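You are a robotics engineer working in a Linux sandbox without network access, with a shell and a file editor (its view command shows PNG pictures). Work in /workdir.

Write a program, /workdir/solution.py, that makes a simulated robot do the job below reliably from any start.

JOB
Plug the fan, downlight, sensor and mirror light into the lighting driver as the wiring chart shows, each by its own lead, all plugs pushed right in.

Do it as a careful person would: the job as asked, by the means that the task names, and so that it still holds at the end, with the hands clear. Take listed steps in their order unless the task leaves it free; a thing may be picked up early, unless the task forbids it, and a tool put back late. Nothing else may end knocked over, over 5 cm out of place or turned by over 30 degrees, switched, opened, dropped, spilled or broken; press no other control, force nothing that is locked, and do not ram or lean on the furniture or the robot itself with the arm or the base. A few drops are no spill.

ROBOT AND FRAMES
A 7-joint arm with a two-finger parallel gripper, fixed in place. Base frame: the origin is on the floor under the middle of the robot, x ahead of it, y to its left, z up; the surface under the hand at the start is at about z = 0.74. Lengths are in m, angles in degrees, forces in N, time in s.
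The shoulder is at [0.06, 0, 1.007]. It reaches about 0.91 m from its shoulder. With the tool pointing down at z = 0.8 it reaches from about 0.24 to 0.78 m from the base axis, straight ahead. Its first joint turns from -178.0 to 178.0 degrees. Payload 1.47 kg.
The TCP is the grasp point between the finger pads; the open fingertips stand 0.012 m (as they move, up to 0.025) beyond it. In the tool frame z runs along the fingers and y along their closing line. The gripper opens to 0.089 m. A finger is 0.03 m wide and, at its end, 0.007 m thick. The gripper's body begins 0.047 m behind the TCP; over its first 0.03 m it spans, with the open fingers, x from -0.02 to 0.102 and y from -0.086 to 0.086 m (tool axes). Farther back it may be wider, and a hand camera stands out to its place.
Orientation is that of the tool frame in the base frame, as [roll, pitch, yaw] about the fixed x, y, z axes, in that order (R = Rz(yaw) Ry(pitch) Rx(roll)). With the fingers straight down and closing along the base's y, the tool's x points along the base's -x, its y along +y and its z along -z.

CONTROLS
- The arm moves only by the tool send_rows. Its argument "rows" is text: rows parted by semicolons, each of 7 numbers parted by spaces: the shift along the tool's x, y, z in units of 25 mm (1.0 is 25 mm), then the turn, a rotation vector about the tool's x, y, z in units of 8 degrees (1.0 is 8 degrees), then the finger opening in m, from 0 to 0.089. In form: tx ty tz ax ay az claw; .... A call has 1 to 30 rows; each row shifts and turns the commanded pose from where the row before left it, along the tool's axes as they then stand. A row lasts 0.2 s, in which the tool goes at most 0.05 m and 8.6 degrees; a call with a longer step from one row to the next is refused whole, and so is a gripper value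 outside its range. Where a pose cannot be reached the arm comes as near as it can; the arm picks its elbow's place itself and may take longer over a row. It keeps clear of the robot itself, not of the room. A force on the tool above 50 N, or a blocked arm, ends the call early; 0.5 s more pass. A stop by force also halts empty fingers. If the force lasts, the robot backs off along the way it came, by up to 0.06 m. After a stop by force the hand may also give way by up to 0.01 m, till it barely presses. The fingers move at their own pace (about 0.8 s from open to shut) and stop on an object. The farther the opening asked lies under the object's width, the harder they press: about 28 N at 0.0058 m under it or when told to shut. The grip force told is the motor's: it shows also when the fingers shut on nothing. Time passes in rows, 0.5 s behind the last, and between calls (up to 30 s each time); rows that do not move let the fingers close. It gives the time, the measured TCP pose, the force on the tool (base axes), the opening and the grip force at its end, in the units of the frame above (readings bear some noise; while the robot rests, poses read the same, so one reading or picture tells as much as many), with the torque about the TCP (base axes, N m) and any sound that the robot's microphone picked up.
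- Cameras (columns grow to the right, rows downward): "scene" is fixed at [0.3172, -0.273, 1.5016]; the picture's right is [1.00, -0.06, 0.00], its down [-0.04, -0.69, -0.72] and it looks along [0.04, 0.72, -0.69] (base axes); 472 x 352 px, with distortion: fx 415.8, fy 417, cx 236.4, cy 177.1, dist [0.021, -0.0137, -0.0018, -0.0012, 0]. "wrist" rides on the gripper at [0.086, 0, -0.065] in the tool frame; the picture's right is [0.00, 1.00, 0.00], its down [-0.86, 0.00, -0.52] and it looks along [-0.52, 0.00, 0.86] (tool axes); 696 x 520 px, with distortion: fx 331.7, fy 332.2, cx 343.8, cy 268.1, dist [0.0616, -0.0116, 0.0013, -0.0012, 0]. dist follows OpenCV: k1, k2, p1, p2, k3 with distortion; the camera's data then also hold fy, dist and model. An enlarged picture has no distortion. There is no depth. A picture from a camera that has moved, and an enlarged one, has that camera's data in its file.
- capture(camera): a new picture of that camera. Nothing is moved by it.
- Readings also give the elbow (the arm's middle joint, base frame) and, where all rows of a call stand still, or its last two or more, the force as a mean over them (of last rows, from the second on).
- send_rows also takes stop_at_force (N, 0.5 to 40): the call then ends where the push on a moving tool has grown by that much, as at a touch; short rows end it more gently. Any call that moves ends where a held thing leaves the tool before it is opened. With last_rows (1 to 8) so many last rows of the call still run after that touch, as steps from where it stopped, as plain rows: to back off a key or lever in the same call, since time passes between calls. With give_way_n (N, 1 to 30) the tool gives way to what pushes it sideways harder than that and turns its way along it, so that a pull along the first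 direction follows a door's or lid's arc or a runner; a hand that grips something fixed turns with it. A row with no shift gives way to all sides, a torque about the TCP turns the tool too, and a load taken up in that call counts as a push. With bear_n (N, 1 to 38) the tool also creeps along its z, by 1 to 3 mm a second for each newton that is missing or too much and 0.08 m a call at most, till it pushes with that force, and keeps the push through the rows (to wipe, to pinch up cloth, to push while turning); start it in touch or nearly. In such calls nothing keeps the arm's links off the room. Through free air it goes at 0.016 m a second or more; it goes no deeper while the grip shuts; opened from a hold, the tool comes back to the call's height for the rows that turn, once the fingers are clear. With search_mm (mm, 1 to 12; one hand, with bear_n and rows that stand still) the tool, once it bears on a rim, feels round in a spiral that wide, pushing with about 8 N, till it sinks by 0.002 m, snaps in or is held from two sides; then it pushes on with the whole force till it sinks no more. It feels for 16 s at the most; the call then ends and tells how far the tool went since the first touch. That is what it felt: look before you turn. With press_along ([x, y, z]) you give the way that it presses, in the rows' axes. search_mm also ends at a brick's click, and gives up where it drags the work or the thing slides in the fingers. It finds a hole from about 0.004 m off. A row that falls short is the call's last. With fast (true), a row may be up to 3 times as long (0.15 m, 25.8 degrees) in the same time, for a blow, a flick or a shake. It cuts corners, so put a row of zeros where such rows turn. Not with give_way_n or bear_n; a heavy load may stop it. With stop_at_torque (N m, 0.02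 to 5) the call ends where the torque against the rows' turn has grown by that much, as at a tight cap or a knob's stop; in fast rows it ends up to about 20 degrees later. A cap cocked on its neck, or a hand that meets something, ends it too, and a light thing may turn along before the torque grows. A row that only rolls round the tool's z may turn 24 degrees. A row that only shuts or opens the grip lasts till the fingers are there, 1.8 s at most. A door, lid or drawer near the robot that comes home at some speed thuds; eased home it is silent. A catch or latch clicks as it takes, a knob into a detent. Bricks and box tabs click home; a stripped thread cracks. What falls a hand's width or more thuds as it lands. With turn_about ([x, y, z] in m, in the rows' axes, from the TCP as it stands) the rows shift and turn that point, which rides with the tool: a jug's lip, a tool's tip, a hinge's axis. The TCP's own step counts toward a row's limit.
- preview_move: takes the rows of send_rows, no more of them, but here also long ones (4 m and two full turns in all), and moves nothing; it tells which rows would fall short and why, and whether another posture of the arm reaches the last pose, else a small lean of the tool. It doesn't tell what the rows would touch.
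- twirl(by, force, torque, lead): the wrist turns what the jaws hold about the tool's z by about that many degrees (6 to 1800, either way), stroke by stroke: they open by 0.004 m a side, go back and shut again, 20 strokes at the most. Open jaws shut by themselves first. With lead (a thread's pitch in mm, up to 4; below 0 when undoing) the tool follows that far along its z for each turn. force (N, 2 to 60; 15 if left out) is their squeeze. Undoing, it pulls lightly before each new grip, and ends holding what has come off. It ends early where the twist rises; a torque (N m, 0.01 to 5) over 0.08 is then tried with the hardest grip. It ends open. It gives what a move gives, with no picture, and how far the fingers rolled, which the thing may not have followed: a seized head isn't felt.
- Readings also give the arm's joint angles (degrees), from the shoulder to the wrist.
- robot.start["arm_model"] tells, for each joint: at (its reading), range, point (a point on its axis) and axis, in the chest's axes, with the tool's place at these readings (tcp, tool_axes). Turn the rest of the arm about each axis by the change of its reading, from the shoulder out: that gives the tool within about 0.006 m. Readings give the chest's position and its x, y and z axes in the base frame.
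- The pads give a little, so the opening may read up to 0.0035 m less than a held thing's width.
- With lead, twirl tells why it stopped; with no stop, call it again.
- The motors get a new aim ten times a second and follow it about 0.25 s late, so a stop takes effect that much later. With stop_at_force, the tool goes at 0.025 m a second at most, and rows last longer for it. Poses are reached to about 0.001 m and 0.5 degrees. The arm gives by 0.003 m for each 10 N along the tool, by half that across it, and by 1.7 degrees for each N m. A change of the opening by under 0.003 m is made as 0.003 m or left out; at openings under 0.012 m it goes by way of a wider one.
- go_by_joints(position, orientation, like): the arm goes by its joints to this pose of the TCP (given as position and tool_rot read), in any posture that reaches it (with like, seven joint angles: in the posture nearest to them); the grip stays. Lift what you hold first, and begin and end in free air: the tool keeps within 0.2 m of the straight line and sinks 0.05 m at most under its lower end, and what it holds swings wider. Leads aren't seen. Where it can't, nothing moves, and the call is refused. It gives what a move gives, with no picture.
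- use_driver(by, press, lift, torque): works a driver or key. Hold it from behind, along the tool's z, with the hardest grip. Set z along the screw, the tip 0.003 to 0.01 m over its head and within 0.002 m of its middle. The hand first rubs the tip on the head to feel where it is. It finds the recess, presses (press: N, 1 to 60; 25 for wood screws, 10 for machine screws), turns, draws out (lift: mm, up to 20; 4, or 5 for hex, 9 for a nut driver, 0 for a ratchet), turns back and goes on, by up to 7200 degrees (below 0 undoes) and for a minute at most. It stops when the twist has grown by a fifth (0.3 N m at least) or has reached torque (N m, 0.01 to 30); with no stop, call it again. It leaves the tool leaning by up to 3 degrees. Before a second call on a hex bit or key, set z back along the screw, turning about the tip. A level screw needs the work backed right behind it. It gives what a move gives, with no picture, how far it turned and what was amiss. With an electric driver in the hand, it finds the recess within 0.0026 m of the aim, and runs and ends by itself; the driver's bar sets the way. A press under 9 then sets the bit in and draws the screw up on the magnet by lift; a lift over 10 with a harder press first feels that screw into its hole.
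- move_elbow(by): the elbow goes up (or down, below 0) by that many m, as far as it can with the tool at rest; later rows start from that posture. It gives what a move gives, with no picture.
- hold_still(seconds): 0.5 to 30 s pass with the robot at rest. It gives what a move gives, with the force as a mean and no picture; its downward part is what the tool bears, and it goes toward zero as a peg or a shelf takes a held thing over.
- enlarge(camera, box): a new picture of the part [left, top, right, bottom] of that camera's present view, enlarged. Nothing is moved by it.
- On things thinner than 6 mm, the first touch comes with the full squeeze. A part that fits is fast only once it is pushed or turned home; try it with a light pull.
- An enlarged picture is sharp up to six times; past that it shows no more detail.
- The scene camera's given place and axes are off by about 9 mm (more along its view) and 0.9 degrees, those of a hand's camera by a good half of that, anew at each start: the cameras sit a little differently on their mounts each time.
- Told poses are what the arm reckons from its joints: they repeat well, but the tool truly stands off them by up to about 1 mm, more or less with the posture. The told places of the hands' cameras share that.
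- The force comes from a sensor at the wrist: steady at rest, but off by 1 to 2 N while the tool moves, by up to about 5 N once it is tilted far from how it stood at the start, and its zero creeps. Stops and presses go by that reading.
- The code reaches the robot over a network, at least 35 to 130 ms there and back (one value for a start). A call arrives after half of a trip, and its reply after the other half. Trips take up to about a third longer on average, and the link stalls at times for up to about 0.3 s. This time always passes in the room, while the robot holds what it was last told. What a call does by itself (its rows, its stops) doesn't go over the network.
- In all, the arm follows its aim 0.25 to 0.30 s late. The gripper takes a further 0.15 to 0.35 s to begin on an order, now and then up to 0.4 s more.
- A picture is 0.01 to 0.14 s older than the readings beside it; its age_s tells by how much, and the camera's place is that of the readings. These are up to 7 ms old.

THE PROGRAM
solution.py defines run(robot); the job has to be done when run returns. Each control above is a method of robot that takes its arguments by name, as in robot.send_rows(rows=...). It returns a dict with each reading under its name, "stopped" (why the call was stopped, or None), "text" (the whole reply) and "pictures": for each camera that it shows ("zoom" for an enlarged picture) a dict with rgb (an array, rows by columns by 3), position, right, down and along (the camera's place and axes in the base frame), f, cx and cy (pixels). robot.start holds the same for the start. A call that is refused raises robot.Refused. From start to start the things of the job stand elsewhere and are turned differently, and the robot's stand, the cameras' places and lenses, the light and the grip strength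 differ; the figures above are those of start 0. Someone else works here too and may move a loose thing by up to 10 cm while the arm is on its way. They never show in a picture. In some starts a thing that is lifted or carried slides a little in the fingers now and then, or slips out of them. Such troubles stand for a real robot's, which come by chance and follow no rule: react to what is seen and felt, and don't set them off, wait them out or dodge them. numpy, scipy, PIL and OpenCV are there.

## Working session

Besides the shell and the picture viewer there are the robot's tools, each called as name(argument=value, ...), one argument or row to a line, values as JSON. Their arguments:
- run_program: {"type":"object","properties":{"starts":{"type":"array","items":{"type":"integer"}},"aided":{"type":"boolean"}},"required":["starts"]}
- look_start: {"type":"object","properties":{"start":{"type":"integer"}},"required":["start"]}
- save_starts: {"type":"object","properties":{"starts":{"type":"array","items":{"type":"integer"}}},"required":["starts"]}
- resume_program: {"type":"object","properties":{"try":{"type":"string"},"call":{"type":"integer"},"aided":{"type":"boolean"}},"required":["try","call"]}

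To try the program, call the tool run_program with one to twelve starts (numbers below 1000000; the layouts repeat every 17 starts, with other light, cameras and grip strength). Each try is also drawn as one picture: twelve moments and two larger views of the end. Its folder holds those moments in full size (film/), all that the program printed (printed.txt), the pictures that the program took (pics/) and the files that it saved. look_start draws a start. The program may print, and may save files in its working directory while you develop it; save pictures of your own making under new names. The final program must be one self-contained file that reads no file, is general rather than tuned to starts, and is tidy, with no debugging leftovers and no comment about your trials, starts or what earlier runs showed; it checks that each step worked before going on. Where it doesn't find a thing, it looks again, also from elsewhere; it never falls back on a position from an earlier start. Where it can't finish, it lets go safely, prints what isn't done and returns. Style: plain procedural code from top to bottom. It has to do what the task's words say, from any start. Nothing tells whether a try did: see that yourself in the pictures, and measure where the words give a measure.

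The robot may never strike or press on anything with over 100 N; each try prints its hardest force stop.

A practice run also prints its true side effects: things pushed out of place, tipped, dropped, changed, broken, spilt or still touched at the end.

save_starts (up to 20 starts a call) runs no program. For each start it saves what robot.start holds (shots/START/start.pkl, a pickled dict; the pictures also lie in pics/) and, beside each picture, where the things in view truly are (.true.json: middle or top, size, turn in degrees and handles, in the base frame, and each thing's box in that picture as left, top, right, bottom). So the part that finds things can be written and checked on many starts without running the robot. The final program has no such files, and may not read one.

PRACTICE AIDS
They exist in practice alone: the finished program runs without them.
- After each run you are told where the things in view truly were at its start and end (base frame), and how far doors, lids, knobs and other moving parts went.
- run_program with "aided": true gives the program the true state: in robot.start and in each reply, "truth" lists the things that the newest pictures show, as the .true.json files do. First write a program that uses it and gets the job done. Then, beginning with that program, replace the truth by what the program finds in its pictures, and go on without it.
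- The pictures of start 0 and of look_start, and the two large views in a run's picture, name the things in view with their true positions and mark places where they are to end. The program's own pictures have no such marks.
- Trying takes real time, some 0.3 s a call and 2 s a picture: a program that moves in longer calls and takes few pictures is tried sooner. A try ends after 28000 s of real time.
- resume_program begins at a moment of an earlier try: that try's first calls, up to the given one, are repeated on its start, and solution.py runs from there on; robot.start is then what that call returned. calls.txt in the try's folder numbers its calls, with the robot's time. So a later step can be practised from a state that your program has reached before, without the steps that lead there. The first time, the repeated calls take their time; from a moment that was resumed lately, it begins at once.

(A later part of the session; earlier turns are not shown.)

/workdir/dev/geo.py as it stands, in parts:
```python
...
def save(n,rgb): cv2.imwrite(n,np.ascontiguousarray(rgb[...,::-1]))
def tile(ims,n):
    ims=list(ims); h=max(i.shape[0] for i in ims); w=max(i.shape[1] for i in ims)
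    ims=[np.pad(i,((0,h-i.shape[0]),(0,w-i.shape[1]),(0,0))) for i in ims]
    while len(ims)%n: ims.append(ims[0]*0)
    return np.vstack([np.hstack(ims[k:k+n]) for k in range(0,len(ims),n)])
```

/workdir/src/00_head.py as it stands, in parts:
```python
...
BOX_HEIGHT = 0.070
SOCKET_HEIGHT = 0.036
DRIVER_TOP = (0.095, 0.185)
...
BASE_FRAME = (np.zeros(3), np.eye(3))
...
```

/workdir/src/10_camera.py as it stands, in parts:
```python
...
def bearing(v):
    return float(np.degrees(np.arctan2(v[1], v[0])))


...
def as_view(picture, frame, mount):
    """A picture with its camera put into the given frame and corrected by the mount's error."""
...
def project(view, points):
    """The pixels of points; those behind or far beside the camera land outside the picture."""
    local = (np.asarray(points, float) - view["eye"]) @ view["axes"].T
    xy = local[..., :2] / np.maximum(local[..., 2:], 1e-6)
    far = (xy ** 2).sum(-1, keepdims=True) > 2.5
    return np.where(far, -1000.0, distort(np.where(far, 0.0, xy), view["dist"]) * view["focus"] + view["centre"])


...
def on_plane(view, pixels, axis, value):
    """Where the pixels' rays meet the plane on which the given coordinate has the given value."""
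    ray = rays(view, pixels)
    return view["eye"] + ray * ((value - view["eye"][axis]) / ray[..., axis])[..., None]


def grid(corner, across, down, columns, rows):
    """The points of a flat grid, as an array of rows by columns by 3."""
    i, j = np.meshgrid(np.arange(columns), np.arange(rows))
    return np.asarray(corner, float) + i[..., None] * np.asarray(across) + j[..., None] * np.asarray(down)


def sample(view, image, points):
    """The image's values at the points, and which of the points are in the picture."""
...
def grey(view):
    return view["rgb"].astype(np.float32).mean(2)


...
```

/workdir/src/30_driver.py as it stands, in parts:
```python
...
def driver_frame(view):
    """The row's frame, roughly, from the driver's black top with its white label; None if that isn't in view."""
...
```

run_program(
  starts=[0,1,2,4,7,10,12,16],
)

```text
start 0: the program ran to its end; ended at 32 s after 24 calls; force stops 0; side effects: none; picture: runs/007_start0/film.png
truly, at the start (base frame, m): blue lead middle [0.559, 0.226, 0.743]; blue plug middle [0.434, 0.294, 0.747], turned 177.0 degrees; blue plug middle [0.454, 0.333, 0.747], turned 139.0 degrees; yellow lead middle [0.211, 0.477, 0.743]; yellow plug middle [0.24, 0.332, 0.747], turned 179.0 degrees; yellow plug middle [0.282, 0.347, 0.747], turned 30.0 degrees; red lead middle [0.235, 0.563, 0.744]; red plug middle [0.328, 0.456, 0.747], turned -19.0 degrees; red plug middle [0.362, 0.483, 0.747], turned 146.0 degrees; green lead middle [0.507, 0.123, 0.743]; green plug middle [0.382, 0.202, 0.747], turned -71.0 degrees; green plug middle [0.411, 0.235, 0.747], turned -122.0 degrees
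truly, at the end (base frame, m): blue lead middle [0.559, 0.226, 0.743]; blue plug middle [0.434, 0.294, 0.747], turned 177.0 degrees; blue plug middle [0.454, 0.333, 0.747], turned 139.0 degrees; yellow lead middle [0.211, 0.477, 0.743]; yellow plug middle [0.24, 0.332, 0.747], turned 179.0 degrees; yellow plug middle [0.282, 0.347, 0.747], turned 30.0 degrees; red lead middle [0.235, 0.563, 0.744]; red plug middle [0.328, 0.456, 0.747], turned -19.0 degrees; red plug middle [0.362, 0.483, 0.747], turned 146.0 degrees; green lead middle [0.507, 0.123, 0.743]; green plug middle [0.382, 0.202, 0.747], turned -71.0 degrees; green plug middle [0.411, 0.235, 0.747], turned -122.0 degrees; wiring chart middle [0.697, 0.575, 0.873], turned -47.0 degrees
True
chart [-0.08, 0, 0.36] (-10, 33, 0) [ 0.001 -0.     0.   ] [-10.  33.  -0.] [59.2, 5.5, -7.4, 102.4, -13.1, 41.2, -155.4] None
over [-0.2, 0.0, 0.34] (-10, -15, 0) [-0.001  0.    -0.   ] [-10. -15.  -0.] [55.3, 9.6, -5.3, 98.7, 4.5, 85.9, -166.2] None
s [-0.09, 0.28, 0.19] (-55, 0, 0) [ 0.001 -0.001 -0.001] [-55.  -0.  -0.] [77.8, 35.3, -8.1, 85.0, 5.5, 60.3, -101.5] None
s [-0.16, 0.28, 0.14] (10, 25, 0) [-0.001  0.    -0.   ] [10. 25.  0.] [83.9, 29.2, -3.3, 104.4, -21.7, 25.2, -135.7] None
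s [-0.13, 0.1, 0.18] (35, 0, 0) [-0.001  0.002 -0.001] [35.  0.  0.] [32.2, 35.0, 42.8, 98.1, -27.2, 57.8, -175.1] None
s [-0.16, 0.12, 0.14] (0, 25, 0) [ 0.    -0.001  0.001] [ 0. 25. -0.] [37.7, 18.6, 27.4, 122.3, -44.4, 22.6, -124.3] None
s [-0.16, -0.02, 0.14] (-10, 25, 0) [ 0. -0. -0.] [-10.  25.  -0.] [22.4, 12.6, 24.8, 131.1, -37.9, 15.9, -135.1] None
s [-0.09, 0.0, 0.19] (-65, 0, 0) [ 0.    -0.001  0.   ] [-65.   0.   0.] [22.5, 21.2, 23.8, 108.8, -10.9, 51.8, -108.0] None
s [-0.16, -0.15, 0.14] (-20, 25, 0) [0.001 0.    0.   ] [-20.  25.   0.] [9.1, 13.2, 22.2, 130.8, -29.9, 13.9, -147.8] None
s [-0.16, -0.28, 0.14] (-25, 25, 0) [ 0.001 -0.    -0.   ] [-25.  25.   0.] [-2.9, 19.9, 21.3, 122.4, -20.8, 15.0, -165.4] None
s [-0.1, -0.22, 0.19] (-70, 0, 0) [-0.     0.001  0.   ] [-70.   0.   0.] [7.4, 26.3, 16.2, 100.2, -8.7, 54.6, -128.2] None

start 1: the program ran to its end; ended at 30 s after 24 calls; force stops 0; side effects: none; picture: runs/007_start1/film.png
truly, at the start (base frame, m): blue lead middle [0.485, 0.33, 0.743]; blue plug middle [0.347, 0.382, 0.747], turned 15.0 degrees; blue plug middle [0.369, 0.42, 0.747], turned -8.0 degrees; yellow lead middle [0.023, 0.495, 0.74]; yellow plug middle [0.157, 0.434, 0.747], turned -85.0 degrees; yellow plug middle [0.169, 0.476, 0.747], turned -112.0 degrees; red lead middle [0.205, 0.636, 0.743]; red plug middle [0.261, 0.512, 0.747], turned 28.0 degrees; red plug middle [0.303, 0.522, 0.747], turned 120.0 degrees; green lead middle [0.433, 0.27, 0.743]; green plug middle [0.289, 0.302, 0.747], turned -51.0 degrees; green plug middle [0.305, 0.343, 0.747], turned -102.0 degrees; wiring chart middle [0.605, 0.631, 0.873], turned -51.0 degrees
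truly, at the end (base frame, m): blue lead middle [0.485, 0.33, 0.743]; blue plug middle [0.347, 0.382, 0.747], turned 15.0 degrees; blue plug middle [0.369, 0.42, 0.747], turned -8.0 degrees; yellow lead middle [0.023, 0.495, 0.74]; yellow plug middle [0.157, 0.434, 0.747], turned -85.0 degrees; yellow plug middle [0.169, 0.476, 0.747], turned -112.0 degrees; red lead middle [0.205, 0.636, 0.743]; red plug middle [0.261, 0.512, 0.747], turned 28.0 degrees; red plug middle [0.303, 0.522, 0.747], turned 120.0 degrees; green lead middle [0.433, 0.27, 0.743]; green plug middle [0.289, 0.302, 0.747], turned -51.0 degrees; green plug middle [0.305, 0.343, 0.747], turned -102.0 degrees; wiring chart middle [0.605, 0.631, 0.873], turned -51.0 degrees
True
chart [-0.08, 0, 0.36] (-10, 33, 0) [0. 0. 0.] [-10.  33.  -0.] [52.4, 5.1, 2.5, 102.5, -16.6, 42.3, -150.7] None
over [-0.2, 0.0, 0.34] (-10, -15, 0) [-0.    -0.001 -0.001] [-10. -15.   0.] [48.9, 9.1, 4.3, 99.5, 3.9, 85.4, -162.8] None
s [-0.09, 0.28, 0.19] (-55, 0, 0) [-0.001 -0.    -0.001] [-55.  -0.   0.] [72.0, 35.8, 2.5, 84.0, -1.5, 60.2, -95.0] None
s [-0.16, 0.28, 0.14] (10, 25, 0) [-0.001  0.001 -0.   ] [10. 25. -0.] [78.3, 31.2, 5.7, 100.5, -30.0, 29.3, -128.5] None
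s [-0.13, 0.1, 0.18] (35, 0, 0) [ 0.001 -0.001 -0.001] [35.  0. -0.] [38.1, 34.2, 38.4, 97.0, -24.5, 57.5, -175.2] None
s [-0.16, 0.12, 0.14] (0, 25, 0) [-0.001 -0.001 -0.   ] [-0. 25.  0.] [45.1, 18.5, 22.5, 121.9, -42.3, 22.5, -122.9] None
s [-0.16, -0.02, 0.14] (-10, 25, 0) [ 0. -0.  0.] [-10.  25.   0.] [30.8, 11.2, 19.1, 132.0, -37.0, 15.7, -132.4] None
s [-0.09, 0.0, 0.19] (-65, 0, 0) [ 0.001  0.001 -0.001] [-65.   0.  -0.] [29.4, 20.0, 19.0, 109.8, -8.5, 51.5, -107.2] None
s [-0.16, -0.15, 0.14] (-20, 25, 0) [-0.    -0.001  0.   ] [-20.  25.  -0.] [17.4, 11.0, 16.1, 133.1, -29.2, 13.2, -145.3] None
s [-0.16, -0.28, 0.14] (-25, 25, 0) [ 0.  0. -0.] [-25.  25.   0.] [4.6, 16.7, 15.8, 126.2, -16.3, 13.4, -166.5] None
s [-0.1, -0.22, 0.19] (-70, 0, 0) [-0.    -0.    -0.001] [-70.   1.   0.] [13.7, 22.9, 10.6, 104.8, -5.4, 52.2, -127.9] None

start 2: the program ran to its end; ended at 33 s after 24 calls; force stops 0; side effects: none; picture: runs/007_start2/film.png
truly, at the start (base frame, m): blue lead middle [0.475, 0.29, 0.743]; blue plug middle [0.349, 0.351, 0.747], turned -31.0 degrees; blue plug middle [0.364, 0.392, 0.747], turned 142.0 degrees; yellow lead middle [-0.082, 0.573, 0.743]; yellow plug middle [0.05, 0.509, 0.747], turned -110.0 degrees; yellow plug middle [0.064, 0.551, 0.747], turned -112.0 degrees; red lead middle [0.147, 0.549, 0.743]; red plug middle [0.248, 0.442, 0.747], turned 57.0 degrees; red plug middle [0.275, 0.476, 0.747], turned 90.0 degrees; green lead middle [0.298, 0.356, 0.743]; green plug middle [0.152, 0.378, 0.747], turned -47.0 degrees; green plug middle [0.165, 0.42, 0.747], turned -96.0 degrees
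truly, at the end (base frame, m): blue lead middle [0.475, 0.29, 0.743]; blue plug middle [0.349, 0.351, 0.747], turned -31.0 degrees; blue plug middle [0.364, 0.392, 0.747], turned 142.0 degrees; yellow lead middle [-0.082, 0.573, 0.743]; yellow plug middle [0.05, 0.509, 0.747], turned -110.0 degrees; yellow plug middle [0.064, 0.551, 0.747], turned -112.0 degrees; red lead middle [0.147, 0.549, 0.743]; red plug middle [0.248, 0.442, 0.747], turned 57.0 degrees; red plug middle [0.275, 0.476, 0.747], turned 90.0 degrees; green lead middle [0.298, 0.356, 0.743]; green plug middle [0.152, 0.378, 0.747], turned -47.0 degrees; green plug middle [0.165, 0.42, 0.747], turned -96.0 degrees; wiring chart middle [0.447, 0.753, 0.873], turned -56.0 degrees
True
chart [-0.08, 0, 0.36] (-10, 33, 0) [ 0.    -0.001  0.   ] [-10.  33.   0.] [82.9, -1.0, -19.8, 109.0, -21.8, 44.3, -140.0] None
over [-0.2, 0.0, 0.34] (-10, -15, 0) [0.    0.001 0.   ] [-10. -15.   0.] [80.2, 2.9, -19.3, 107.4, 7.5, 83.4, -156.0] None
s [-0.09, 0.28, 0.19] (-55, 0, 0) [ 0.    -0.002 -0.   ] [-55.   0.  -0.] [95.2, 36.0, -18.5, 85.5, 12.3, 60.5, -96.1] None
s [-0.16, 0.28, 0.14] (10, 25, 0) [ 0.     0.002 -0.001] [10. 25. -0.] [103.1, 33.4, -14.0, 98.2, -15.1, 30.2, -130.2] None
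s [-0.13, 0.1, 0.18] (35, 0, 0) [ 0.002 -0.001  0.   ] [35. -0. -0.] [60.6, 27.5, 19.6, 100.7, -11.2, 53.6, -175.2] None
s [-0.16, 0.12, 0.14] (0, 25, 0) [ 0.    -0.     0.001] [ 0. 25.  0.] [73.2, 15.1, 3.0, 124.3, -35.9, 22.8, -118.0] None
s [-0.16, -0.02, 0.14] (-10, 25, 0) [-0.001 -0.    -0.   ] [-10.  25.   0.] [61.6, 5.1, -3.0, 138.8, -36.3, 15.7, -123.2] None
s [-0.09, 0.0, 0.19] (-65, 0, 0) [ 0. -0.  0.] [-65.   0.  -0.] [55.8, 11.9, -1.5, 119.8, 0.1, 48.3, -105.6] None
s [-0.16, -0.15, 0.14] (-20, 25, 0) [-0.    -0.     0.001] [-20.  25.   0.] [48.0, 1.7, -7.7, 143.9, -31.0, 12.0, -135.3] None
s [-0.16, -0.28, 0.14] (-25, 25, 0) [-0.001 -0.002 -0.001] [-25.  25.   0.] [34.8, 5.5, -9.5, 141.4, -8.8, 8.1, -166.4] None
s [-0.1, -0.22, 0.19] (-70, 0, 0) [0.    0.    0.001] [-70.  -0.   0.] [44.6, 11.8, -17.1, 120.7, 4.6, 48.2, -129.8] None

start 4: the program ran to its end; ended at 34 s after 24 calls; force stops 0; side effects: none; picture: runs/007_start4/film.png
truly, at the start (base frame, m): blue lead middle [0.603, 0.293, 0.744]; blue plug middle [0.496, 0.387, 0.747], turned 133.0 degrees; blue plug middle [0.525, 0.419, 0.747], turned 152.0 degrees; yellow lead middle [0.181, 0.583, 0.744]; yellow plug middle [0.22, 0.441, 0.747], turned 75.0 degrees; yellow plug middle [0.258, 0.459, 0.747], turned -65.0 degrees; red lead middle [0.174, 0.55, 0.744]; red plug middle [0.302, 0.48, 0.747], turned 160.0 degrees; red plug middle [0.32, 0.52, 0.747], turned -15.0 degrees; green lead middle [0.564, 0.25, 0.743]; green plug middle [0.437, 0.325, 0.747], turned -71.0 degrees; green plug middle [0.465, 0.359, 0.747], turned -122.0 degrees
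truly, at the end (base frame, m): blue lead middle [0.603, 0.293, 0.744]; blue plug middle [0.496, 0.387, 0.747], turned 133.0 degrees; blue plug middle [0.525, 0.419, 0.747], turned 152.0 degrees; yellow lead middle [0.181, 0.583, 0.744]; yellow plug middle [0.22, 0.441, 0.747], turned 75.0 degrees; yellow plug middle [0.258, 0.459, 0.747], turned -65.0 degrees; red lead middle [0.174, 0.55, 0.744]; red plug middle [0.302, 0.48, 0.747], turned 160.0 degrees; red plug middle [0.32, 0.52, 0.747], turned -15.0 degrees; green lead middle [0.564, 0.25, 0.743]; green plug middle [0.437, 0.325, 0.747], turned -71.0 degrees; green plug middle [0.465, 0.359, 0.747], turned -122.0 degrees; wiring chart middle [0.638, 0.669, 0.873], turned -64.0 degrees
True
chart [-0.08, 0, 0.36] (-10, 33, 0) [0.    0.001 0.001] [-10.  33.   0.] [65.0, 19.1, -8.0, 84.0, -13.2, 47.2, -150.2] None
over [-0.2, 0.0, 0.34] (-10, -15, 0) [-0.    -0.001 -0.002] [-10. -15.  -0.] [57.9, 23.0, -1.6, 80.7, 5.6, 90.0, -159.3] None
s [-0.09, 0.28, 0.19] (-55, 0, 0) [-0.    -0.    -0.001] [-55.  -0.  -0.] [77.5, 57.6, -6.0, 46.5, 5.5, 76.3, -96.9] None
s [-0.16, 0.28, 0.14] (10, 25, 0) [-0.001  0.     0.   ] [10. 25. -0.] [86.8, 45.4, -4.0, 77.1, -15.6, 36.7, -139.6] None
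s [-0.13, 0.1, 0.18] (35, 0, 0) [ 0.002 -0.001 -0.001] [35.  0.  0.] [49.5, 48.6, 34.3, 71.6, -27.0, 67.5, -175.2] None
s [-0.16, 0.12, 0.14] (0, 25, 0) [ 0.    -0.001 -0.001] [-0. 25. -0.] [52.9, 30.4, 19.5, 103.5, -41.1, 30.1, -124.2] None
s [-0.16, -0.02, 0.14] (-10, 25, 0) [0.    0.001 0.   ] [-10.  25.  -0.] [39.4, 21.9, 16.9, 116.4, -38.9, 23.1, -127.8] None
s [-0.09, 0.0, 0.19] (-65, 0, 0) [ 0.    -0.002  0.   ] [-65.  -0.  -0.] [38.9, 31.3, 14.8, 92.2, -8.8, 58.0, -103.8] None
s [-0.16, -0.15, 0.14] (-20, 25, 0) [-0.001  0.    -0.001] [-20.  25.   0.] [28.3, 19.2, 12.4, 120.8, -33.3, 18.6, -136.1] None
s [-0.16, -0.28, 0.14] (-25, 25, 0) [ 0.    -0.002 -0.   ] [-25.  25.   0.] [12.5, 23.1, 15.1, 116.1, -25.0, 18.4, -152.7] None
s [-0.1, -0.22, 0.19] (-70, 0, 0) [-0. -0.  0.] [-70.   0.   0.] [20.9, 30.6, 10.6, 92.7, -6.7, 57.1, -121.0] None

start 7: the program ran to its end; ended at 33 s after 24 calls; force stops 0; side effects: none; picture: runs/007_start7/film.png
truly, at the start (base frame, m): blue lead middle [0.427, 0.327, 0.743]; blue plug middle [0.342, 0.446, 0.747], turned 14.0 degrees; blue plug middle [0.38, 0.467, 0.747], turned 95.0 degrees; yellow lead middle [0.133, 0.482, 0.743]; yellow plug middle [0.242, 0.383, 0.747], turned -141.0 degrees; yellow plug middle [0.266, 0.42, 0.747], turned -132.0 degrees; red lead middle [0.199, 0.616, 0.743]; red plug middle [0.297, 0.507, 0.747], turned 47.0 degrees; red plug middle [0.325, 0.541, 0.747], turned 84.0 degrees; green lead middle [0.453, 0.183, 0.743]; green plug middle [0.355, 0.294, 0.747], turned 169.0 degrees; green plug middle [0.39, 0.314, 0.747], turned -76.0 degrees
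truly, at the end (base frame, m): blue lead middle [0.427, 0.327, 0.743]; blue plug middle [0.342, 0.446, 0.747], turned 14.0 degrees; blue plug middle [0.38, 0.467, 0.747], turned 95.0 degrees; yellow lead middle [0.133, 0.482, 0.743]; yellow plug middle [0.242, 0.383, 0.747], turned -141.0 degrees; yellow plug middle [0.266, 0.42, 0.747], turned -132.0 degrees; red lead middle [0.199, 0.616, 0.743]; red plug middle [0.297, 0.507, 0.747], turned 47.0 degrees; red plug middle [0.325, 0.541, 0.747], turned 84.0 degrees; green lead middle [0.453, 0.183, 0.743]; green plug middle [0.355, 0.294, 0.747], turned 169.0 degrees; green plug middle [0.39, 0.314, 0.747], turned -76.0 degrees; wiring chart middle [0.598, 0.694, 0.873], turned -43.0 degrees
True
chart [-0.08, 0, 0.36] (-10, 33, 0) [ 0.001 -0.    -0.001] [-10.  33.  -0.] [78.5, 21.0, -30.6, 85.1, 1.2, 45.0, -162.9] None
over [-0.2, 0.0, 0.34] (-10, -15, 0) [ 0. -0.  0.] [-10. -15.   0.] [71.6, 25.2, -26.3, 79.7, 13.8, 92.1, -170.2] None
s [-0.09, 0.28, 0.19] (-55, 0, 0) [ 0.     0.    -0.001] [-55.   0.   0.] [84.1, 53.9, -25.1, 56.9, 21.0, 73.1, -107.7] None
s [-0.16, 0.28, 0.14] (10, 25, 0) [-0.001  0.     0.   ] [10. 25. -0.] [96.4, 42.6, -21.0, 85.7, 4.6, 31.5, -155.1] None
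s [-0.13, 0.1, 0.18] (35, 0, 0) [ 0.     0.001 -0.001] [35. -0. -0.] [38.8, 49.2, 43.7, 75.9, -34.3, 68.1, -175.1] None
s [-0.16, 0.12, 0.14] (0, 25, 0) [ 0.001 -0.001  0.   ] [ 0. 25.  0.] [37.4, 30.9, 31.0, 106.2, -47.9, 30.1, -124.8] None
s [-0.16, -0.02, 0.14] (-10, 25, 0) [-0.001 -0.001  0.   ] [-10.  25.   0.] [22.4, 23.9, 29.1, 116.2, -44.2, 23.4, -130.3] None
s [-0.09, 0.0, 0.19] (-65, 0, 0) [ 0.001  0.    -0.001] [-66.   0.  -0.] [25.1, 34.2, 27.0, 90.6, -17.4, 59.6, -102.5] None
s [-0.16, -0.15, 0.14] (-20, 25, 0) [0.001 0.    0.001] [-20.  25.  -0.] [10.3, 23.4, 26.5, 116.7, -39.7, 21.4, -137.7] None
s [-0.16, -0.28, 0.14] (-25, 25, 0) [0.    0.001 0.   ] [-25.  25.   0.] [-0.8, 28.4, 25.4, 110.1, -33.0, 21.4, -152.3] None
s [-0.1, -0.22, 0.19] (-70, 0, 0) [-0.    -0.001 -0.   ] [-70.  -0.   0.] [8.8, 37.0, 22.1, 84.8, -14.9, 61.2, -120.8] None

start 10: the program ran to its end; ended at 34 s after 24 calls; force stops 0; side effects: none; picture: runs/007_start10/film.png
truly, at the start (base frame, m): blue lead middle [0.525, 0.252, 0.743]; blue plug middle [0.405, 0.314, 0.747], turned -121.0 degrees; blue plug middle [0.417, 0.356, 0.747], turned 139.0 degrees; yellow lead middle [0.019, 0.475, 0.743]; yellow plug middle [0.125, 0.373, 0.747], turned -117.0 degrees; yellow plug middle [0.151, 0.409, 0.747], turned 76.0 degrees; red lead middle [0.184, 0.544, 0.743]; red plug middle [0.249, 0.412, 0.747], turned 32.0 degrees; red plug middle [0.285, 0.437, 0.747], turned 68.0 degrees; green lead middle [0.334, 0.194, 0.743]; green plug middle [0.278, 0.33, 0.747], turned -90.0 degrees; green plug middle [0.321, 0.34, 0.747], turned -157.0 degrees
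truly, at the end (base frame, m): blue lead middle [0.525, 0.252, 0.743]; blue plug middle [0.405, 0.314, 0.747], turned -121.0 degrees; blue plug middle [0.417, 0.356, 0.747], turned 139.0 degrees; yellow lead middle [0.019, 0.475, 0.743]; yellow plug middle [0.125, 0.373, 0.747], turned -117.0 degrees; yellow plug middle [0.151, 0.409, 0.747], turned 76.0 degrees; red lead middle [0.184, 0.544, 0.743]; red plug middle [0.249, 0.412, 0.747], turned 32.0 degrees; red plug middle [0.285, 0.437, 0.747], turned 68.0 degrees; green lead middle [0.334, 0.194, 0.743]; green plug middle [0.278, 0.33, 0.747], turned -90.0 degrees; green plug middle [0.321, 0.34, 0.747], turned -157.0 degrees; wiring chart middle [0.535, 0.62, 0.873], turned -39.0 degrees
True
chart [-0.08, 0, 0.36] (-10, 33, 0) [-0.    -0.001  0.   ] [-10.  33.  -0.] [61.1, -10.2, -6.2, 119.5, -18.3, 40.4, -149.7] None
over [-0.2, 0.0, 0.34] (-10, -15, 0) [0. 0. 0.] [-10. -15.   0.] [62.2, -5.8, -9.4, 116.8, 3.8, 83.1, -163.1] None
s [-0.09, 0.28, 0.19] (-55, 0, 0) [ 0.002 -0.001  0.001] [-55.   0.   0.] [79.2, 22.0, -3.3, 105.4, 1.4, 52.7, -94.5] None
s [-0.16, 0.28, 0.14] (10, 25, 0) [ 0.     0.    -0.001] [10. 25.  0.] [86.9, 20.1, -0.7, 117.4, -30.7, 24.1, -122.6] None
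s [-0.13, 0.1, 0.18] (35, 0, 0) [ 0.    -0.001  0.   ] [35.  0. -0.] [31.5, 19.8, 42.9, 117.2, -18.1, 49.2, -175.4] None
s [-0.16, 0.12, 0.14] (0, 25, 0) [ 0.001 -0.    -0.   ] [-0. 25.  0.] [37.7, 6.3, 30.3, 137.7, -43.1, 18.0, -118.6] None
s [-0.16, -0.02, 0.14] (-10, 25, 0) [-0.     0.     0.001] [-10.  25.  -0.] [26.4, -2.3, 22.0, 148.9, -29.5, 10.0, -138.5] None
s [-0.09, 0.0, 0.19] (-65, 0, 0) [0. 0. 0.] [-65.  -0.  -0.] [24.6, 6.4, 20.8, 127.7, -3.3, 46.7, -112.1] None
s [-0.16, -0.15, 0.14] (-20, 25, 0) [-0.    -0.001 -0.001] [-20.  25.   0.] [17.3, -1.1, 12.9, 149.2, -15.7, 7.2, -159.6] None
s [-0.16, -0.28, 0.14] (-25, 25, 0) [ 0. -0. -0.] [-25.  25.   0.] [-24.2, 8.4, 38.4, 140.0, -13.3, 8.5, -174.8] None
s [-0.1, -0.22, 0.19] (-70, 0, 0) [-0.    -0.001  0.001] [-70.  -0.   0.] [-12.3, 13.9, 31.7, 119.7, -9.4, 48.7, -130.1] None

start 12: the program ran to its end; ended at 30 s after 24 calls; force stops 0; side effects: none; picture: runs/007_start12/film.png
truly, at the start (base frame, m): blue lead middle [0.522, 0.106, 0.743]; blue plug middle [0.438, 0.227, 0.747], turned -20.0 degrees; blue plug middle [0.477, 0.247, 0.747], turned -43.0 degrees; yellow lead middle [0.184, 0.401, 0.743]; yellow plug middle [0.257, 0.273, 0.747], turned -133.0 degrees; yellow plug middle [0.292, 0.3, 0.747], turned 60.0 degrees; red lead middle [0.175, 0.563, 0.743]; red plug middle [0.247, 0.435, 0.747], turned 35.0 degrees; red plug middle [0.282, 0.462, 0.747], turned 71.0 degrees; green lead middle [0.419, 0.012, 0.734]; green plug middle [0.378, 0.153, 0.747], turned -28.0 degrees; green plug middle [0.422, 0.159, 0.747], turned -10.0 degrees
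truly, at the end (base frame, m): blue lead middle [0.522, 0.106, 0.743]; blue plug middle [0.438, 0.227, 0.747], turned -20.0 degrees; blue plug middle [0.477, 0.247, 0.747], turned -43.0 degrees; yellow lead middle [0.184, 0.401, 0.743]; yellow plug middle [0.257, 0.273, 0.747], turned -133.0 degrees; yellow plug middle [0.292, 0.3, 0.747], turned 60.0 degrees; red lead middle [0.175, 0.563, 0.743]; red plug middle [0.247, 0.435, 0.747], turned 35.0 degrees; red plug middle [0.282, 0.462, 0.747], turned 71.0 degrees; green lead middle [0.419, 0.012, 0.734]; green plug middle [0.378, 0.153, 0.747], turned -28.0 degrees; green plug middle [0.422, 0.159, 0.747], turned -10.0 degrees; wiring chart middle [0.609, 0.609, 0.873], turned -41.0 degrees
True
chart [-0.08, 0, 0.36] (-10, 33, 0) [-0.     0.001 -0.001] [-10.  33.  -0.] [56.6, -6.6, -10.5, 116.3, -12.0, 38.3, -161.8] None
over [-0.2, 0.0, 0.34] (-10, -15, 0) [-0.    -0.001 -0.001] [-10. -15.   0.] [55.7, -1.7, -12.4, 112.4, 1.9, 83.7, -172.6] None
s [-0.09, 0.28, 0.19] (-55, 0, 0) [0.    0.001 0.   ] [-55.  -0.  -0.] [74.1, 20.4, -6.0, 107.9, 2.7, 52.0, -103.2] None
s [-0.16, 0.28, 0.14] (10, 25, 0) [ 0. -0. -0.] [10. 25. -0.] [78.4, 16.3, -0.5, 123.9, -30.3, 19.0, -130.1] None
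s [-0.13, 0.1, 0.18] (35, 0, 0) [-0.001 -0.     0.   ] [35.  0.  0.] [7.0, 27.4, 61.0, 117.2, -30.0, 52.6, -175.6] None
s [-0.16, 0.12, 0.14] (0, 25, 0) [-0.  0.  0.] [-0. 25.  0.] [5.2, 8.8, 52.5, 138.5, -46.1, 16.0, -126.6] None
s [-0.16, -0.02, 0.14] (-10, 25, 0) [0.    0.    0.001] [-10.  25.  -0.] [-12.6, 3.2, 51.5, 144.7, -27.3, 9.2, -150.9] None
s [-0.09, 0.0, 0.19] (-65, 0, 0) [ 0.  0. -0.] [-65.   0.   0.] [-6.8, 15.4, 45.5, 121.0, -14.6, 48.9, -112.3] None
s [-0.16, -0.15, 0.14] (-20, 25, 0) [ 0.    -0.001  0.   ] [-20.  25.  -0.] [-24.1, 9.3, 45.5, 139.4, -25.9, 10.1, -161.1] None
s [-0.16, -0.28, 0.14] (-25, 25, 0) [-0.001 -0.    -0.001] [-25.  25.   0.] [-38.1, 23.5, 47.0, 125.4, -35.1, 16.5, -165.3] None
s [-0.1, -0.22, 0.19] (-70, 0, 0) [0.    0.002 0.   ] [-71.   0.  -0.] [-21.5, 26.8, 39.4, 105.6, -20.7, 54.9, -127.6] None

start 16: the program ran to its end; ended at 29 s after 24 calls; force stops 0; side effects: none; picture: runs/007_start16/film.png
truly, at the start (base frame, m): blue lead middle [0.45, -0.13, 0.745]; blue plug middle [0.473, 0.015, 0.747], turned -67.0 degrees; blue plug middle [0.514, 0.003, 0.747], turned 4.0 degrees; yellow lead middle [0.426, 0.232, 0.745]; yellow plug middle [0.388, 0.093, 0.747], turned 56.0 degrees; yellow plug middle [0.431, 0.086, 0.747], turned 30.0 degrees; red lead middle [0.401, 0.325, 0.743]; red plug middle [0.441, 0.184, 0.747], turned -9.0 degrees; red plug middle [0.481, 0.202, 0.747], turned 113.0 degrees; green lead middle [0.421, -0.131, 0.744]; green plug middle [0.312, -0.032, 0.747], turned -91.0 degrees; green plug middle [0.348, -0.004, 0.747], turned -139.0 degrees; wiring chart middle [0.802, 0.155, 0.873], turned -89.0 degrees
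truly, at the end (base frame, m): blue lead middle [0.45, -0.13, 0.745]; blue plug middle [0.473, 0.015, 0.747], turned -67.0 degrees; blue plug middle [0.514, 0.003, 0.747], turned 4.0 degrees; yellow lead middle [0.426, 0.232, 0.745]; yellow plug middle [0.388, 0.093, 0.747], turned 56.0 degrees; yellow plug middle [0.431, 0.086, 0.747], turned 30.0 degrees; red lead middle [0.401, 0.325, 0.743]; red plug middle [0.441, 0.184, 0.747], turned -9.0 degrees; red plug middle [0.481, 0.202, 0.747], turned 113.0 degrees; green lead middle [0.421, -0.131, 0.744]; green plug middle [0.312, -0.032, 0.747], turned -91.0 degrees; green plug middle [0.348, -0.004, 0.747], turned -139.0 degrees; wiring chart middle [0.802, 0.155, 0.873], turned -89.0 degrees
True
chart [-0.08, 0, 0.36] (-10, 33, 0) [-0.     0.001  0.   ] [-10.  33.   0.] [21.9, -20.4, -8.0, 128.4, -22.7, 43.3, -143.7] None
over [-0.2, 0.0, 0.34] (-10, -15, 0) [ 0.    -0.001 -0.   ] [-10. -15.   0.] [27.2, -16.8, -15.2, 127.3, 1.6, 82.5, -157.3] None
s [-0.09, 0.28, 0.19] (-55, 0, 0) [ 0.001  0.    -0.002] [-55.   0.  -0.] [37.3, 15.6, -1.6, 115.0, 0.4, 49.9, -89.2] None
s [-0.16, 0.28, 0.14] (10, 25, 0) [-0.001 -0.     0.001] [10. 25.  0.] [44.5, 15.0, 2.1, 123.7, -37.3, 25.4, -111.9] None
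s [-0.13, 0.1, 0.18] (35, 0, 0) [ 0.001 -0.    -0.001] [35.  0.  0.] [-15.3, 11.6, 47.4, 127.1, -11.7, 45.2, -175.3] None
s [-0.16, 0.12, 0.14] (0, 25, 0) [-0.    -0.    -0.001] [-0. 25.  0.] [-19.6, -3.3, 47.7, 147.1, -37.1, 15.6, -117.3] None
s [-0.16, -0.02, 0.14] (-10, 25, 0) [ 0.001 -0.     0.001] [-10.  25.   0.] [-14.3, -13.0, 22.7, 159.8, -17.8, 9.1, -144.3] None
s [-0.09, 0.0, 0.19] (-65, 0, 0) [0.    0.001 0.   ] [-65.   0.  -0.] [-18.8, -4.2, 20.8, 139.4, 1.7, 44.6, -114.1] None
s [-0.16, -0.15, 0.14] (-20, 25, 0) [-0.     0.001 -0.   ] [-20.  25.   0.] [-21.3, -11.9, 7.3, 160.9, -10.6, 6.1, -163.3] None
s [-0.16, -0.28, 0.14] (-25, 25, 0) [0.    0.001 0.   ] [-25.  25.   0.] [36.1, -6.9, -70.5, 150.8, -16.2, 7.3, -175.2] None
s [-0.1, -0.22, 0.19] (-70, 0, 0) [ 0.001 -0.    -0.   ] [-70.  -0.   0.] [33.5, 5.4, -62.5, 132.1, 6.7, 45.7, -143.3] None
```

```bash
cd /workdir; cat > dev/lib.py <<'EOF'
import sys, glob, pickle, time, json
sys.path.insert(0,'/workdir/dev')
from geo import save, tile
for _f in sorted(glob.glob('/workdir/src/*.py')): exec(compile(open(_f).read(),_f,'exec'))
np.set_printoptions(precision=4,suppress=True,linewidth=200)
def small(im,f): return cv2.resize(im,None,fx=f,fy=f,interpolation=cv2.INTER_AREA)
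EOF
python3 -c "
exec(open('dev/lib.py').read())
o=pickle.load(open('runs/007_start1/log.pkl','rb'))
save('view/a.png',small(tile([p['rgb'][::-1,::-1] for n,p in o['views']],4),0.65))
ims=[]
for s in (0,1,7,10):
    o=pickle.load(open(f'runs/007_start{s}/log.pkl','rb')); p,r=o['grip']
    v=as_view(p,BASE_FRAME,np.zeros(6)); R=Rotation.from_euler('xyz',r['tool_rot'],degrees=True).as_matrix()
    sg=np.sign((v['eye']-r['position'])@R[:,0])
    im=sample(v,v['rgb'],grid(r['position']+R@[sg*0.015,-0.1,-0.15],R[:,1]*0.0005,R[:,2]*0.0005,400,400))[0].copy()
    for i in range(0,400,20):
        for j in range(0,400,20): cv2.circle(im,(i,j),2 if i%100==0 and j%100==0 else 0,(255,0,255),-1)
    ims.append(im); print(sg)
save('view/b.png',tile(ims,4))
"
```

```text
-1.0
1.0
1.0
-1.0
```

View /workdir/view/a.png

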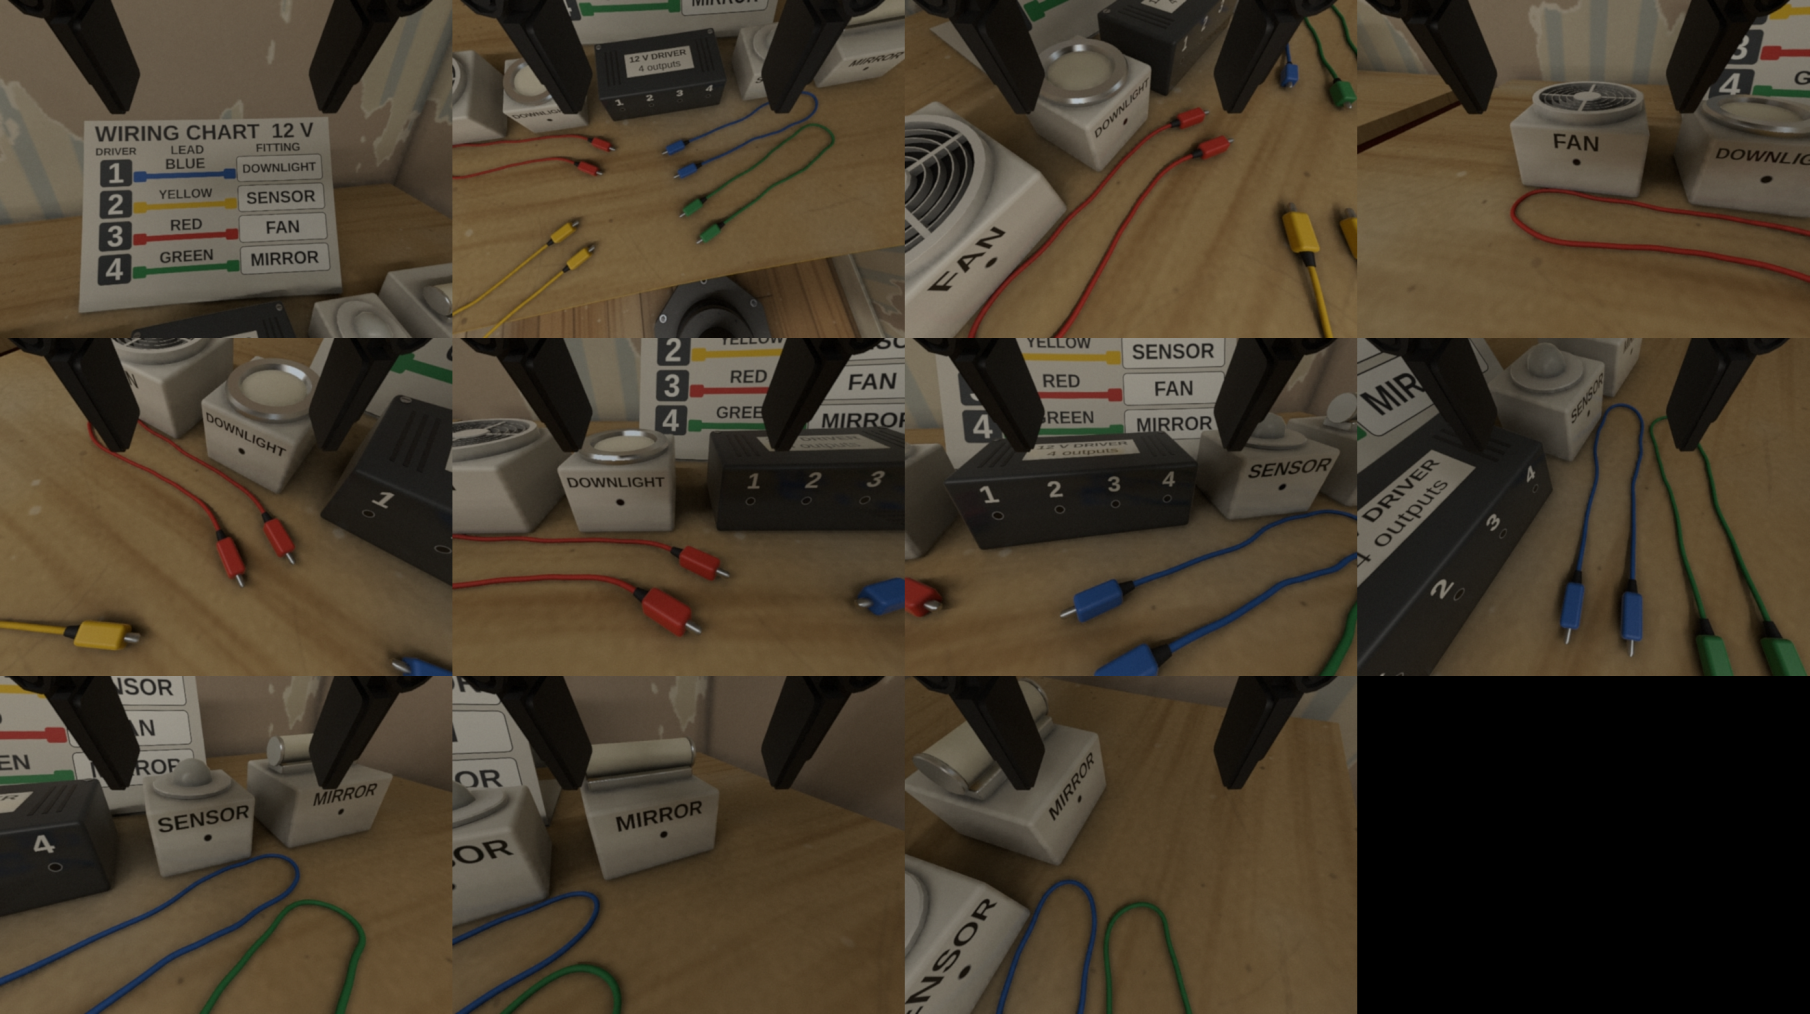

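View /workdir/view/b.png

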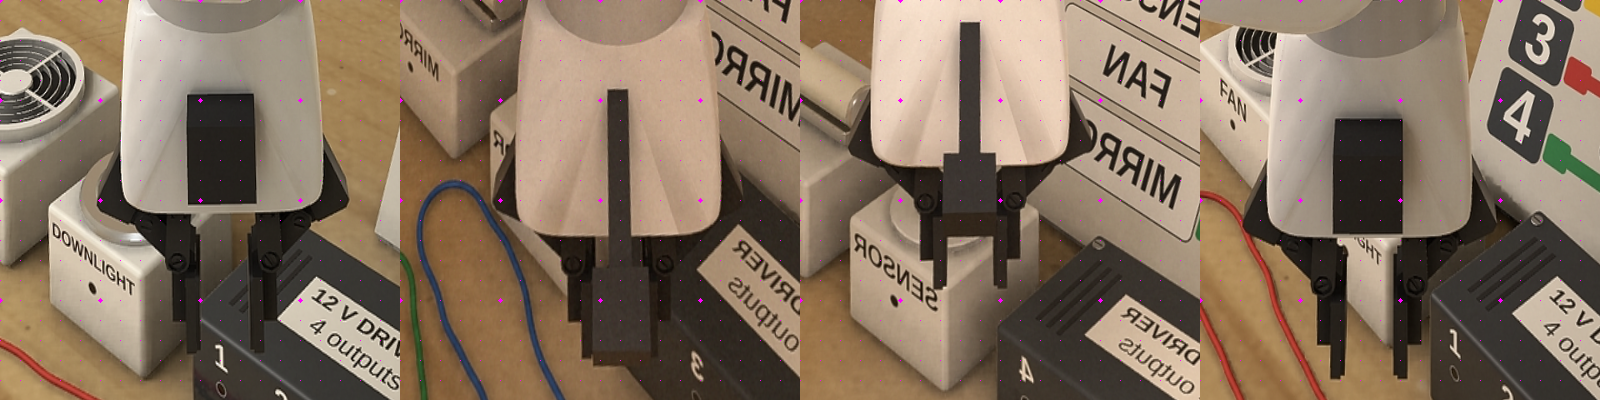

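```bash
cd /workdir; cat > src/31_sockets.py <<'EOF'
def peak_offset(before, at, after):
    return 0.5 * (before - after) / min(before - 2 * at + after, -1e-9)


def holes_in(view, left, right, reach):
    """The sockets seen on the row's front between two values of y, within reach of the sockets' height.

    Each comes as its pixel and whether it is a port of the driver (a bright ring) or a fitting's (a dark dot)."""
    step, margin = 0.0004, 16
    columns, rows = int((left - right) / step) + 2 * margin, int(2 * reach / step) + 2 * margin
    corner = np.array([0, left + margin * step, SOCKET_HEIGHT + reach + margin * step])
    front, inside = sample(view, grey(view), grid(corner, [0, -step, 0], [0, 0, -step], columns, rows))
    radius = np.hypot(*np.mgrid[-margin:margin + 1, -margin:margin + 1]) * step
    dot = cv2.GaussianBlur((radius > SOCKET_RADIUS).astype(np.float32), (0, 0), 1.2)
    ring = np.exp(-0.5 * ((radius - SOCKET_RADIUS) / 0.0006) ** 2).astype(np.float32) + 0.3 * dot
    inner = np.s_[margin:-margin, margin:-margin]
    whole = ndimage.minimum_filter(inside, 2 * margin + 1)[inner]
    around = cv2.blur(front, (2 * margin + 1, 2 * margin + 1))[inner]
    middle = cv2.blur(front, (7, 7))[inner]
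    holes = []
    for is_port, pattern, least, plausible in ((True, ring, 0.6, middle < 1.1 * around), (False, dot, 0.85, middle < 0.5 * around)):
        score = cv2.matchTemplate(front, pattern, cv2.TM_CCOEFF_NORMED)
        peaks = (score == ndimage.maximum_filter(score, 2 * margin)) & (score > least) & whole & plausible
        for j, i in np.argwhere(peaks[1:-1, 1:-1]) + 1:
            across = i + margin + peak_offset(*score[j, i - 1:i + 2])
            down = j + margin + peak_offset(*score[j - 1:j + 2, i])
            holes.append((project(view, corner - [0, across * step, down * step]), is_port, score[j, i]))
    return holes


EOF
sed -i 's/^SOCKET_HEIGHT = 0.036/SOCKET_HEIGHT = 0.036\nSOCKET_RADIUS = 0.0036/' src/00_head.py
python3 -c "
exec(open('dev/lib.py').read())
ims=[]
for s in (0,1,2,4,7,10,12,16):
    o=pickle.load(open(f'runs/007_start{s}/log.pkl','rb'))
    fr=driver_frame(as_view(o['views'][1][1],BASE_FRAME,np.zeros(6))); print(s,fr[0],o['frame'][0],bearing(fr[1][:,0]))
    out=[]
    for n,p in o['views'][2:]:
        v=as_view(p,fr,np.zeros(6)); H=holes_in(v,0.45,-0.45,0.02)
        out+=[(on_plane(v,h[0],2,SOCKET_HEIGHT),h[1],h[2]) for h in H]
    out.sort(key=lambda a:a[0][1]); print('  ',' '.join(f'{\"P\" if k else \"f\"}({a[0]*1000:.0f},{a[1]*1000:.0f}|{sc:.2f})' for a,k,sc in out))
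    v=as_view(o['views'][6][1],fr,np.zeros(6)); im=sample(v,v['rgb'],grid([0,0.1,0.06],[0,-0.0003,0],[0,0,-0.0003],660,130))[0]; ims.append(cv2.convertScaleAbs(im,alpha=2))
save('view/a.png',tile(ims,2))
"
```

```text
0 [0.4104 0.4704 0.74  ] [0.4304 0.4704 0.74  ] 45.00000000000001
   f(4,-325|0.97) f(3,-323|0.98) f(4,-323|0.98) f(2,-180|0.98) f(4,-178|0.96) f(3,-178|0.98) P(3,-69|0.85) P(2,-69|0.90) P(3,-24|0.87) P(2,-23|0.91) P(3,-20|0.88) P(3,21|0.83) P(1,22|0.89) P(3,25|0.88) P(0,26|0.89) P(1,67|0.88) P(2,71|0.90) P(-0,72|0.88) f(1,180|0.98) f(-1,181|0.98) f(3,181|0.97) f(2,183|0.98) f(1,323|0.98) f(1,326|0.98)
1 [0.4104 0.4704 0.74  ] [0.4104 0.4824 0.74  ] 45.00000000000001
   f(1,-325|0.98) f(3,-325|0.97) f(2,-324|0.97) f(2,-181|0.98) f(3,-181|0.98) f(1,-180|0.98) f(3,-179|0.95) P(3,-69|0.87) P(1,-69|0.94) P(2,-69|0.93) P(3,-24|0.89) P(1,-23|0.97) P(2,-23|0.93) P(3,22|0.89) P(1,23|0.96) P(1,23|0.95) P(0,68|0.94) P(1,68|0.94) P(1,69|0.94) f(-1,178|0.98) f(1,180|0.99) f(-0,180|0.99) f(2,180|0.96) f(2,325|0.98) f(-0,325|0.98)
2 [0.3144 0.4984 0.74  ] [0.3304 0.4944 0.74  ] 45.00000000000001
   f(-0,-325|0.98) f(1,-323|0.99) f(-8,-320|0.98) f(1,-179|0.98) f(2,-178|0.99) f(-8,-174|0.95) P(1,-71|0.80) P(3,-67|0.85) P(-7,-65|0.87) P(3,-64|0.82) P(3,-22|0.86) P(-7,-21|0.88) P(3,-19|0.88) P(3,23|0.84) P(-7,24|0.88) P(3,27|0.86) P(-7,29|0.70) P(5,31|0.75) P(3,68|0.82) P(3,72|0.85) P(-6,75|0.77) P(5,75|0.78) f(4,181|0.98) f(6,184|0.96) f(-6,184|0.98) f(5,185|0.98) f(-6,324|0.99) f(6,328|0.98)
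4 [0.4224 0.5464 0.74  ] [0.4184 0.5584 0.74  ] 45.00000000000001
   f(-6,-335|0.98) f(-7,-330|0.96) f(-2,-328|0.98) f(-6,-190|0.98) f(-9,-189|0.93) f(-3,-182|0.98) f(-6,-175|0.97) P(-4,-73|0.89) P(-8,-72|0.73) P(0,-59|0.81) P(-6,-33|0.84) P(-3,-24|0.83) P(-7,-23|0.72) P(-5,15|0.86) P(-7,26|0.71) P(-2,27|0.84) P(-4,64|0.86) P(-2,66|0.88) P(-1,78|0.84) f(-5,172|0.98) f(-8,175|0.95) f(-1,184|0.99) f(-2,185|0.98) f(-3,327|0.98) f(-7,330|0.96)
7 [0.4144 0.5464 0.74  ] [0.4584 0.5304 0.74  ] 45.00000000000001
   f(-4,-330|0.99) f(-2,-327|0.98) f(-4,-325|0.99) f(-4,-186|0.99) f(-3,-185|0.95) f(-4,-180|0.99) P(-5,-77|0.91) P(-4,-71|0.92) P(-3,-70|0.89) P(-5,-29|0.91) P(-5,-23|0.94) P(-3,-22|0.90) P(-4,18|0.90) P(-5,19|0.92) P(-5,24|0.93) P(-4,63|0.70) P(-4,66|0.93) P(-5,67|0.92) f(-6,176|0.99) f(-4,178|0.97) f(-4,181|0.98) f(-5,182|0.99) f(-6,326|0.99)
10 [0.3784 0.4344 0.74  ] [0.3664 0.4184 0.74  ] 45.00000000000001
   f(-8,-325|0.98) f(-7,-324|0.99) f(-1,-322|0.99) f(-9,-181|0.99) f(-6,-179|0.99) f(-3,-179|0.97) P(-7,-70|0.92) P(-5,-66|0.94) P(-2,-65|0.92) P(-8,-25|0.95) P(-7,-23|0.94) P(-1,-18|0.93) P(-8,21|0.93) P(-5,22|0.77) P(-6,23|0.93) P(-1,30|0.91) P(-1,61|0.96) P(-7,67|0.95) P(-4,69|0.77) P(-6,70|0.93) f(-0,175|0.99) f(-7,176|0.99) f(-6,179|0.99) f(-3,182|0.99) f(-6,322|0.99) f(-0,323|0.98) f(-2,333|0.99)
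12 [0.4224 0.4064 0.74  ] [0.4344 0.3864 0.74  ] 45.00000000000001
   f(-4,-340|0.97) f(-8,-328|0.96) f(-6,-325|0.97) f(-4,-196|0.97) f(-9,-189|0.93) f(-5,-179|0.97) P(-5,-72|0.81) P(-9,-69|0.61) P(-3,-38|0.80) P(-5,-22|0.80) P(-3,13|0.81) P(0,15|0.86) P(-5,28|0.80) P(-4,64|0.83) P(0,65|0.87) P(-6,78|0.78) f(-2,168|0.98) f(-9,176|0.95) f(-5,186|0.98) f(-1,186|0.98) f(-3,329|0.98) f(-9,333|0.95)
16 [0.5365 0.092  0.74  ] [0.5165 0.092  0.74  ] 0.0
   f(1,-335|0.98) f(-2,-333|0.98) f(0,-327|0.99) f(-3,-190|0.95) f(-0,-188|0.98) f(-3,-182|0.99) f(0,-181|0.98) P(-3,-74|0.88) P(-0,-70|0.93) P(0,-63|0.94) P(-1,-30|0.87) P(-3,-26|0.93) P(-1,-21|0.96) P(-3,12|0.63) P(-1,19|0.92) P(-3,21|0.94) P(-1,28|0.94) P(-3,59|0.72) P(-1,68|0.91) P(-6,70|0.92) P(-1,76|0.94) f(-3,175|0.97) f(-2,176|0.99) f(-6,185|0.98) f(-1,186|0.99) f(-3,325|0.99) f(-2,330|0.99) f(-6,337|0.96)
```

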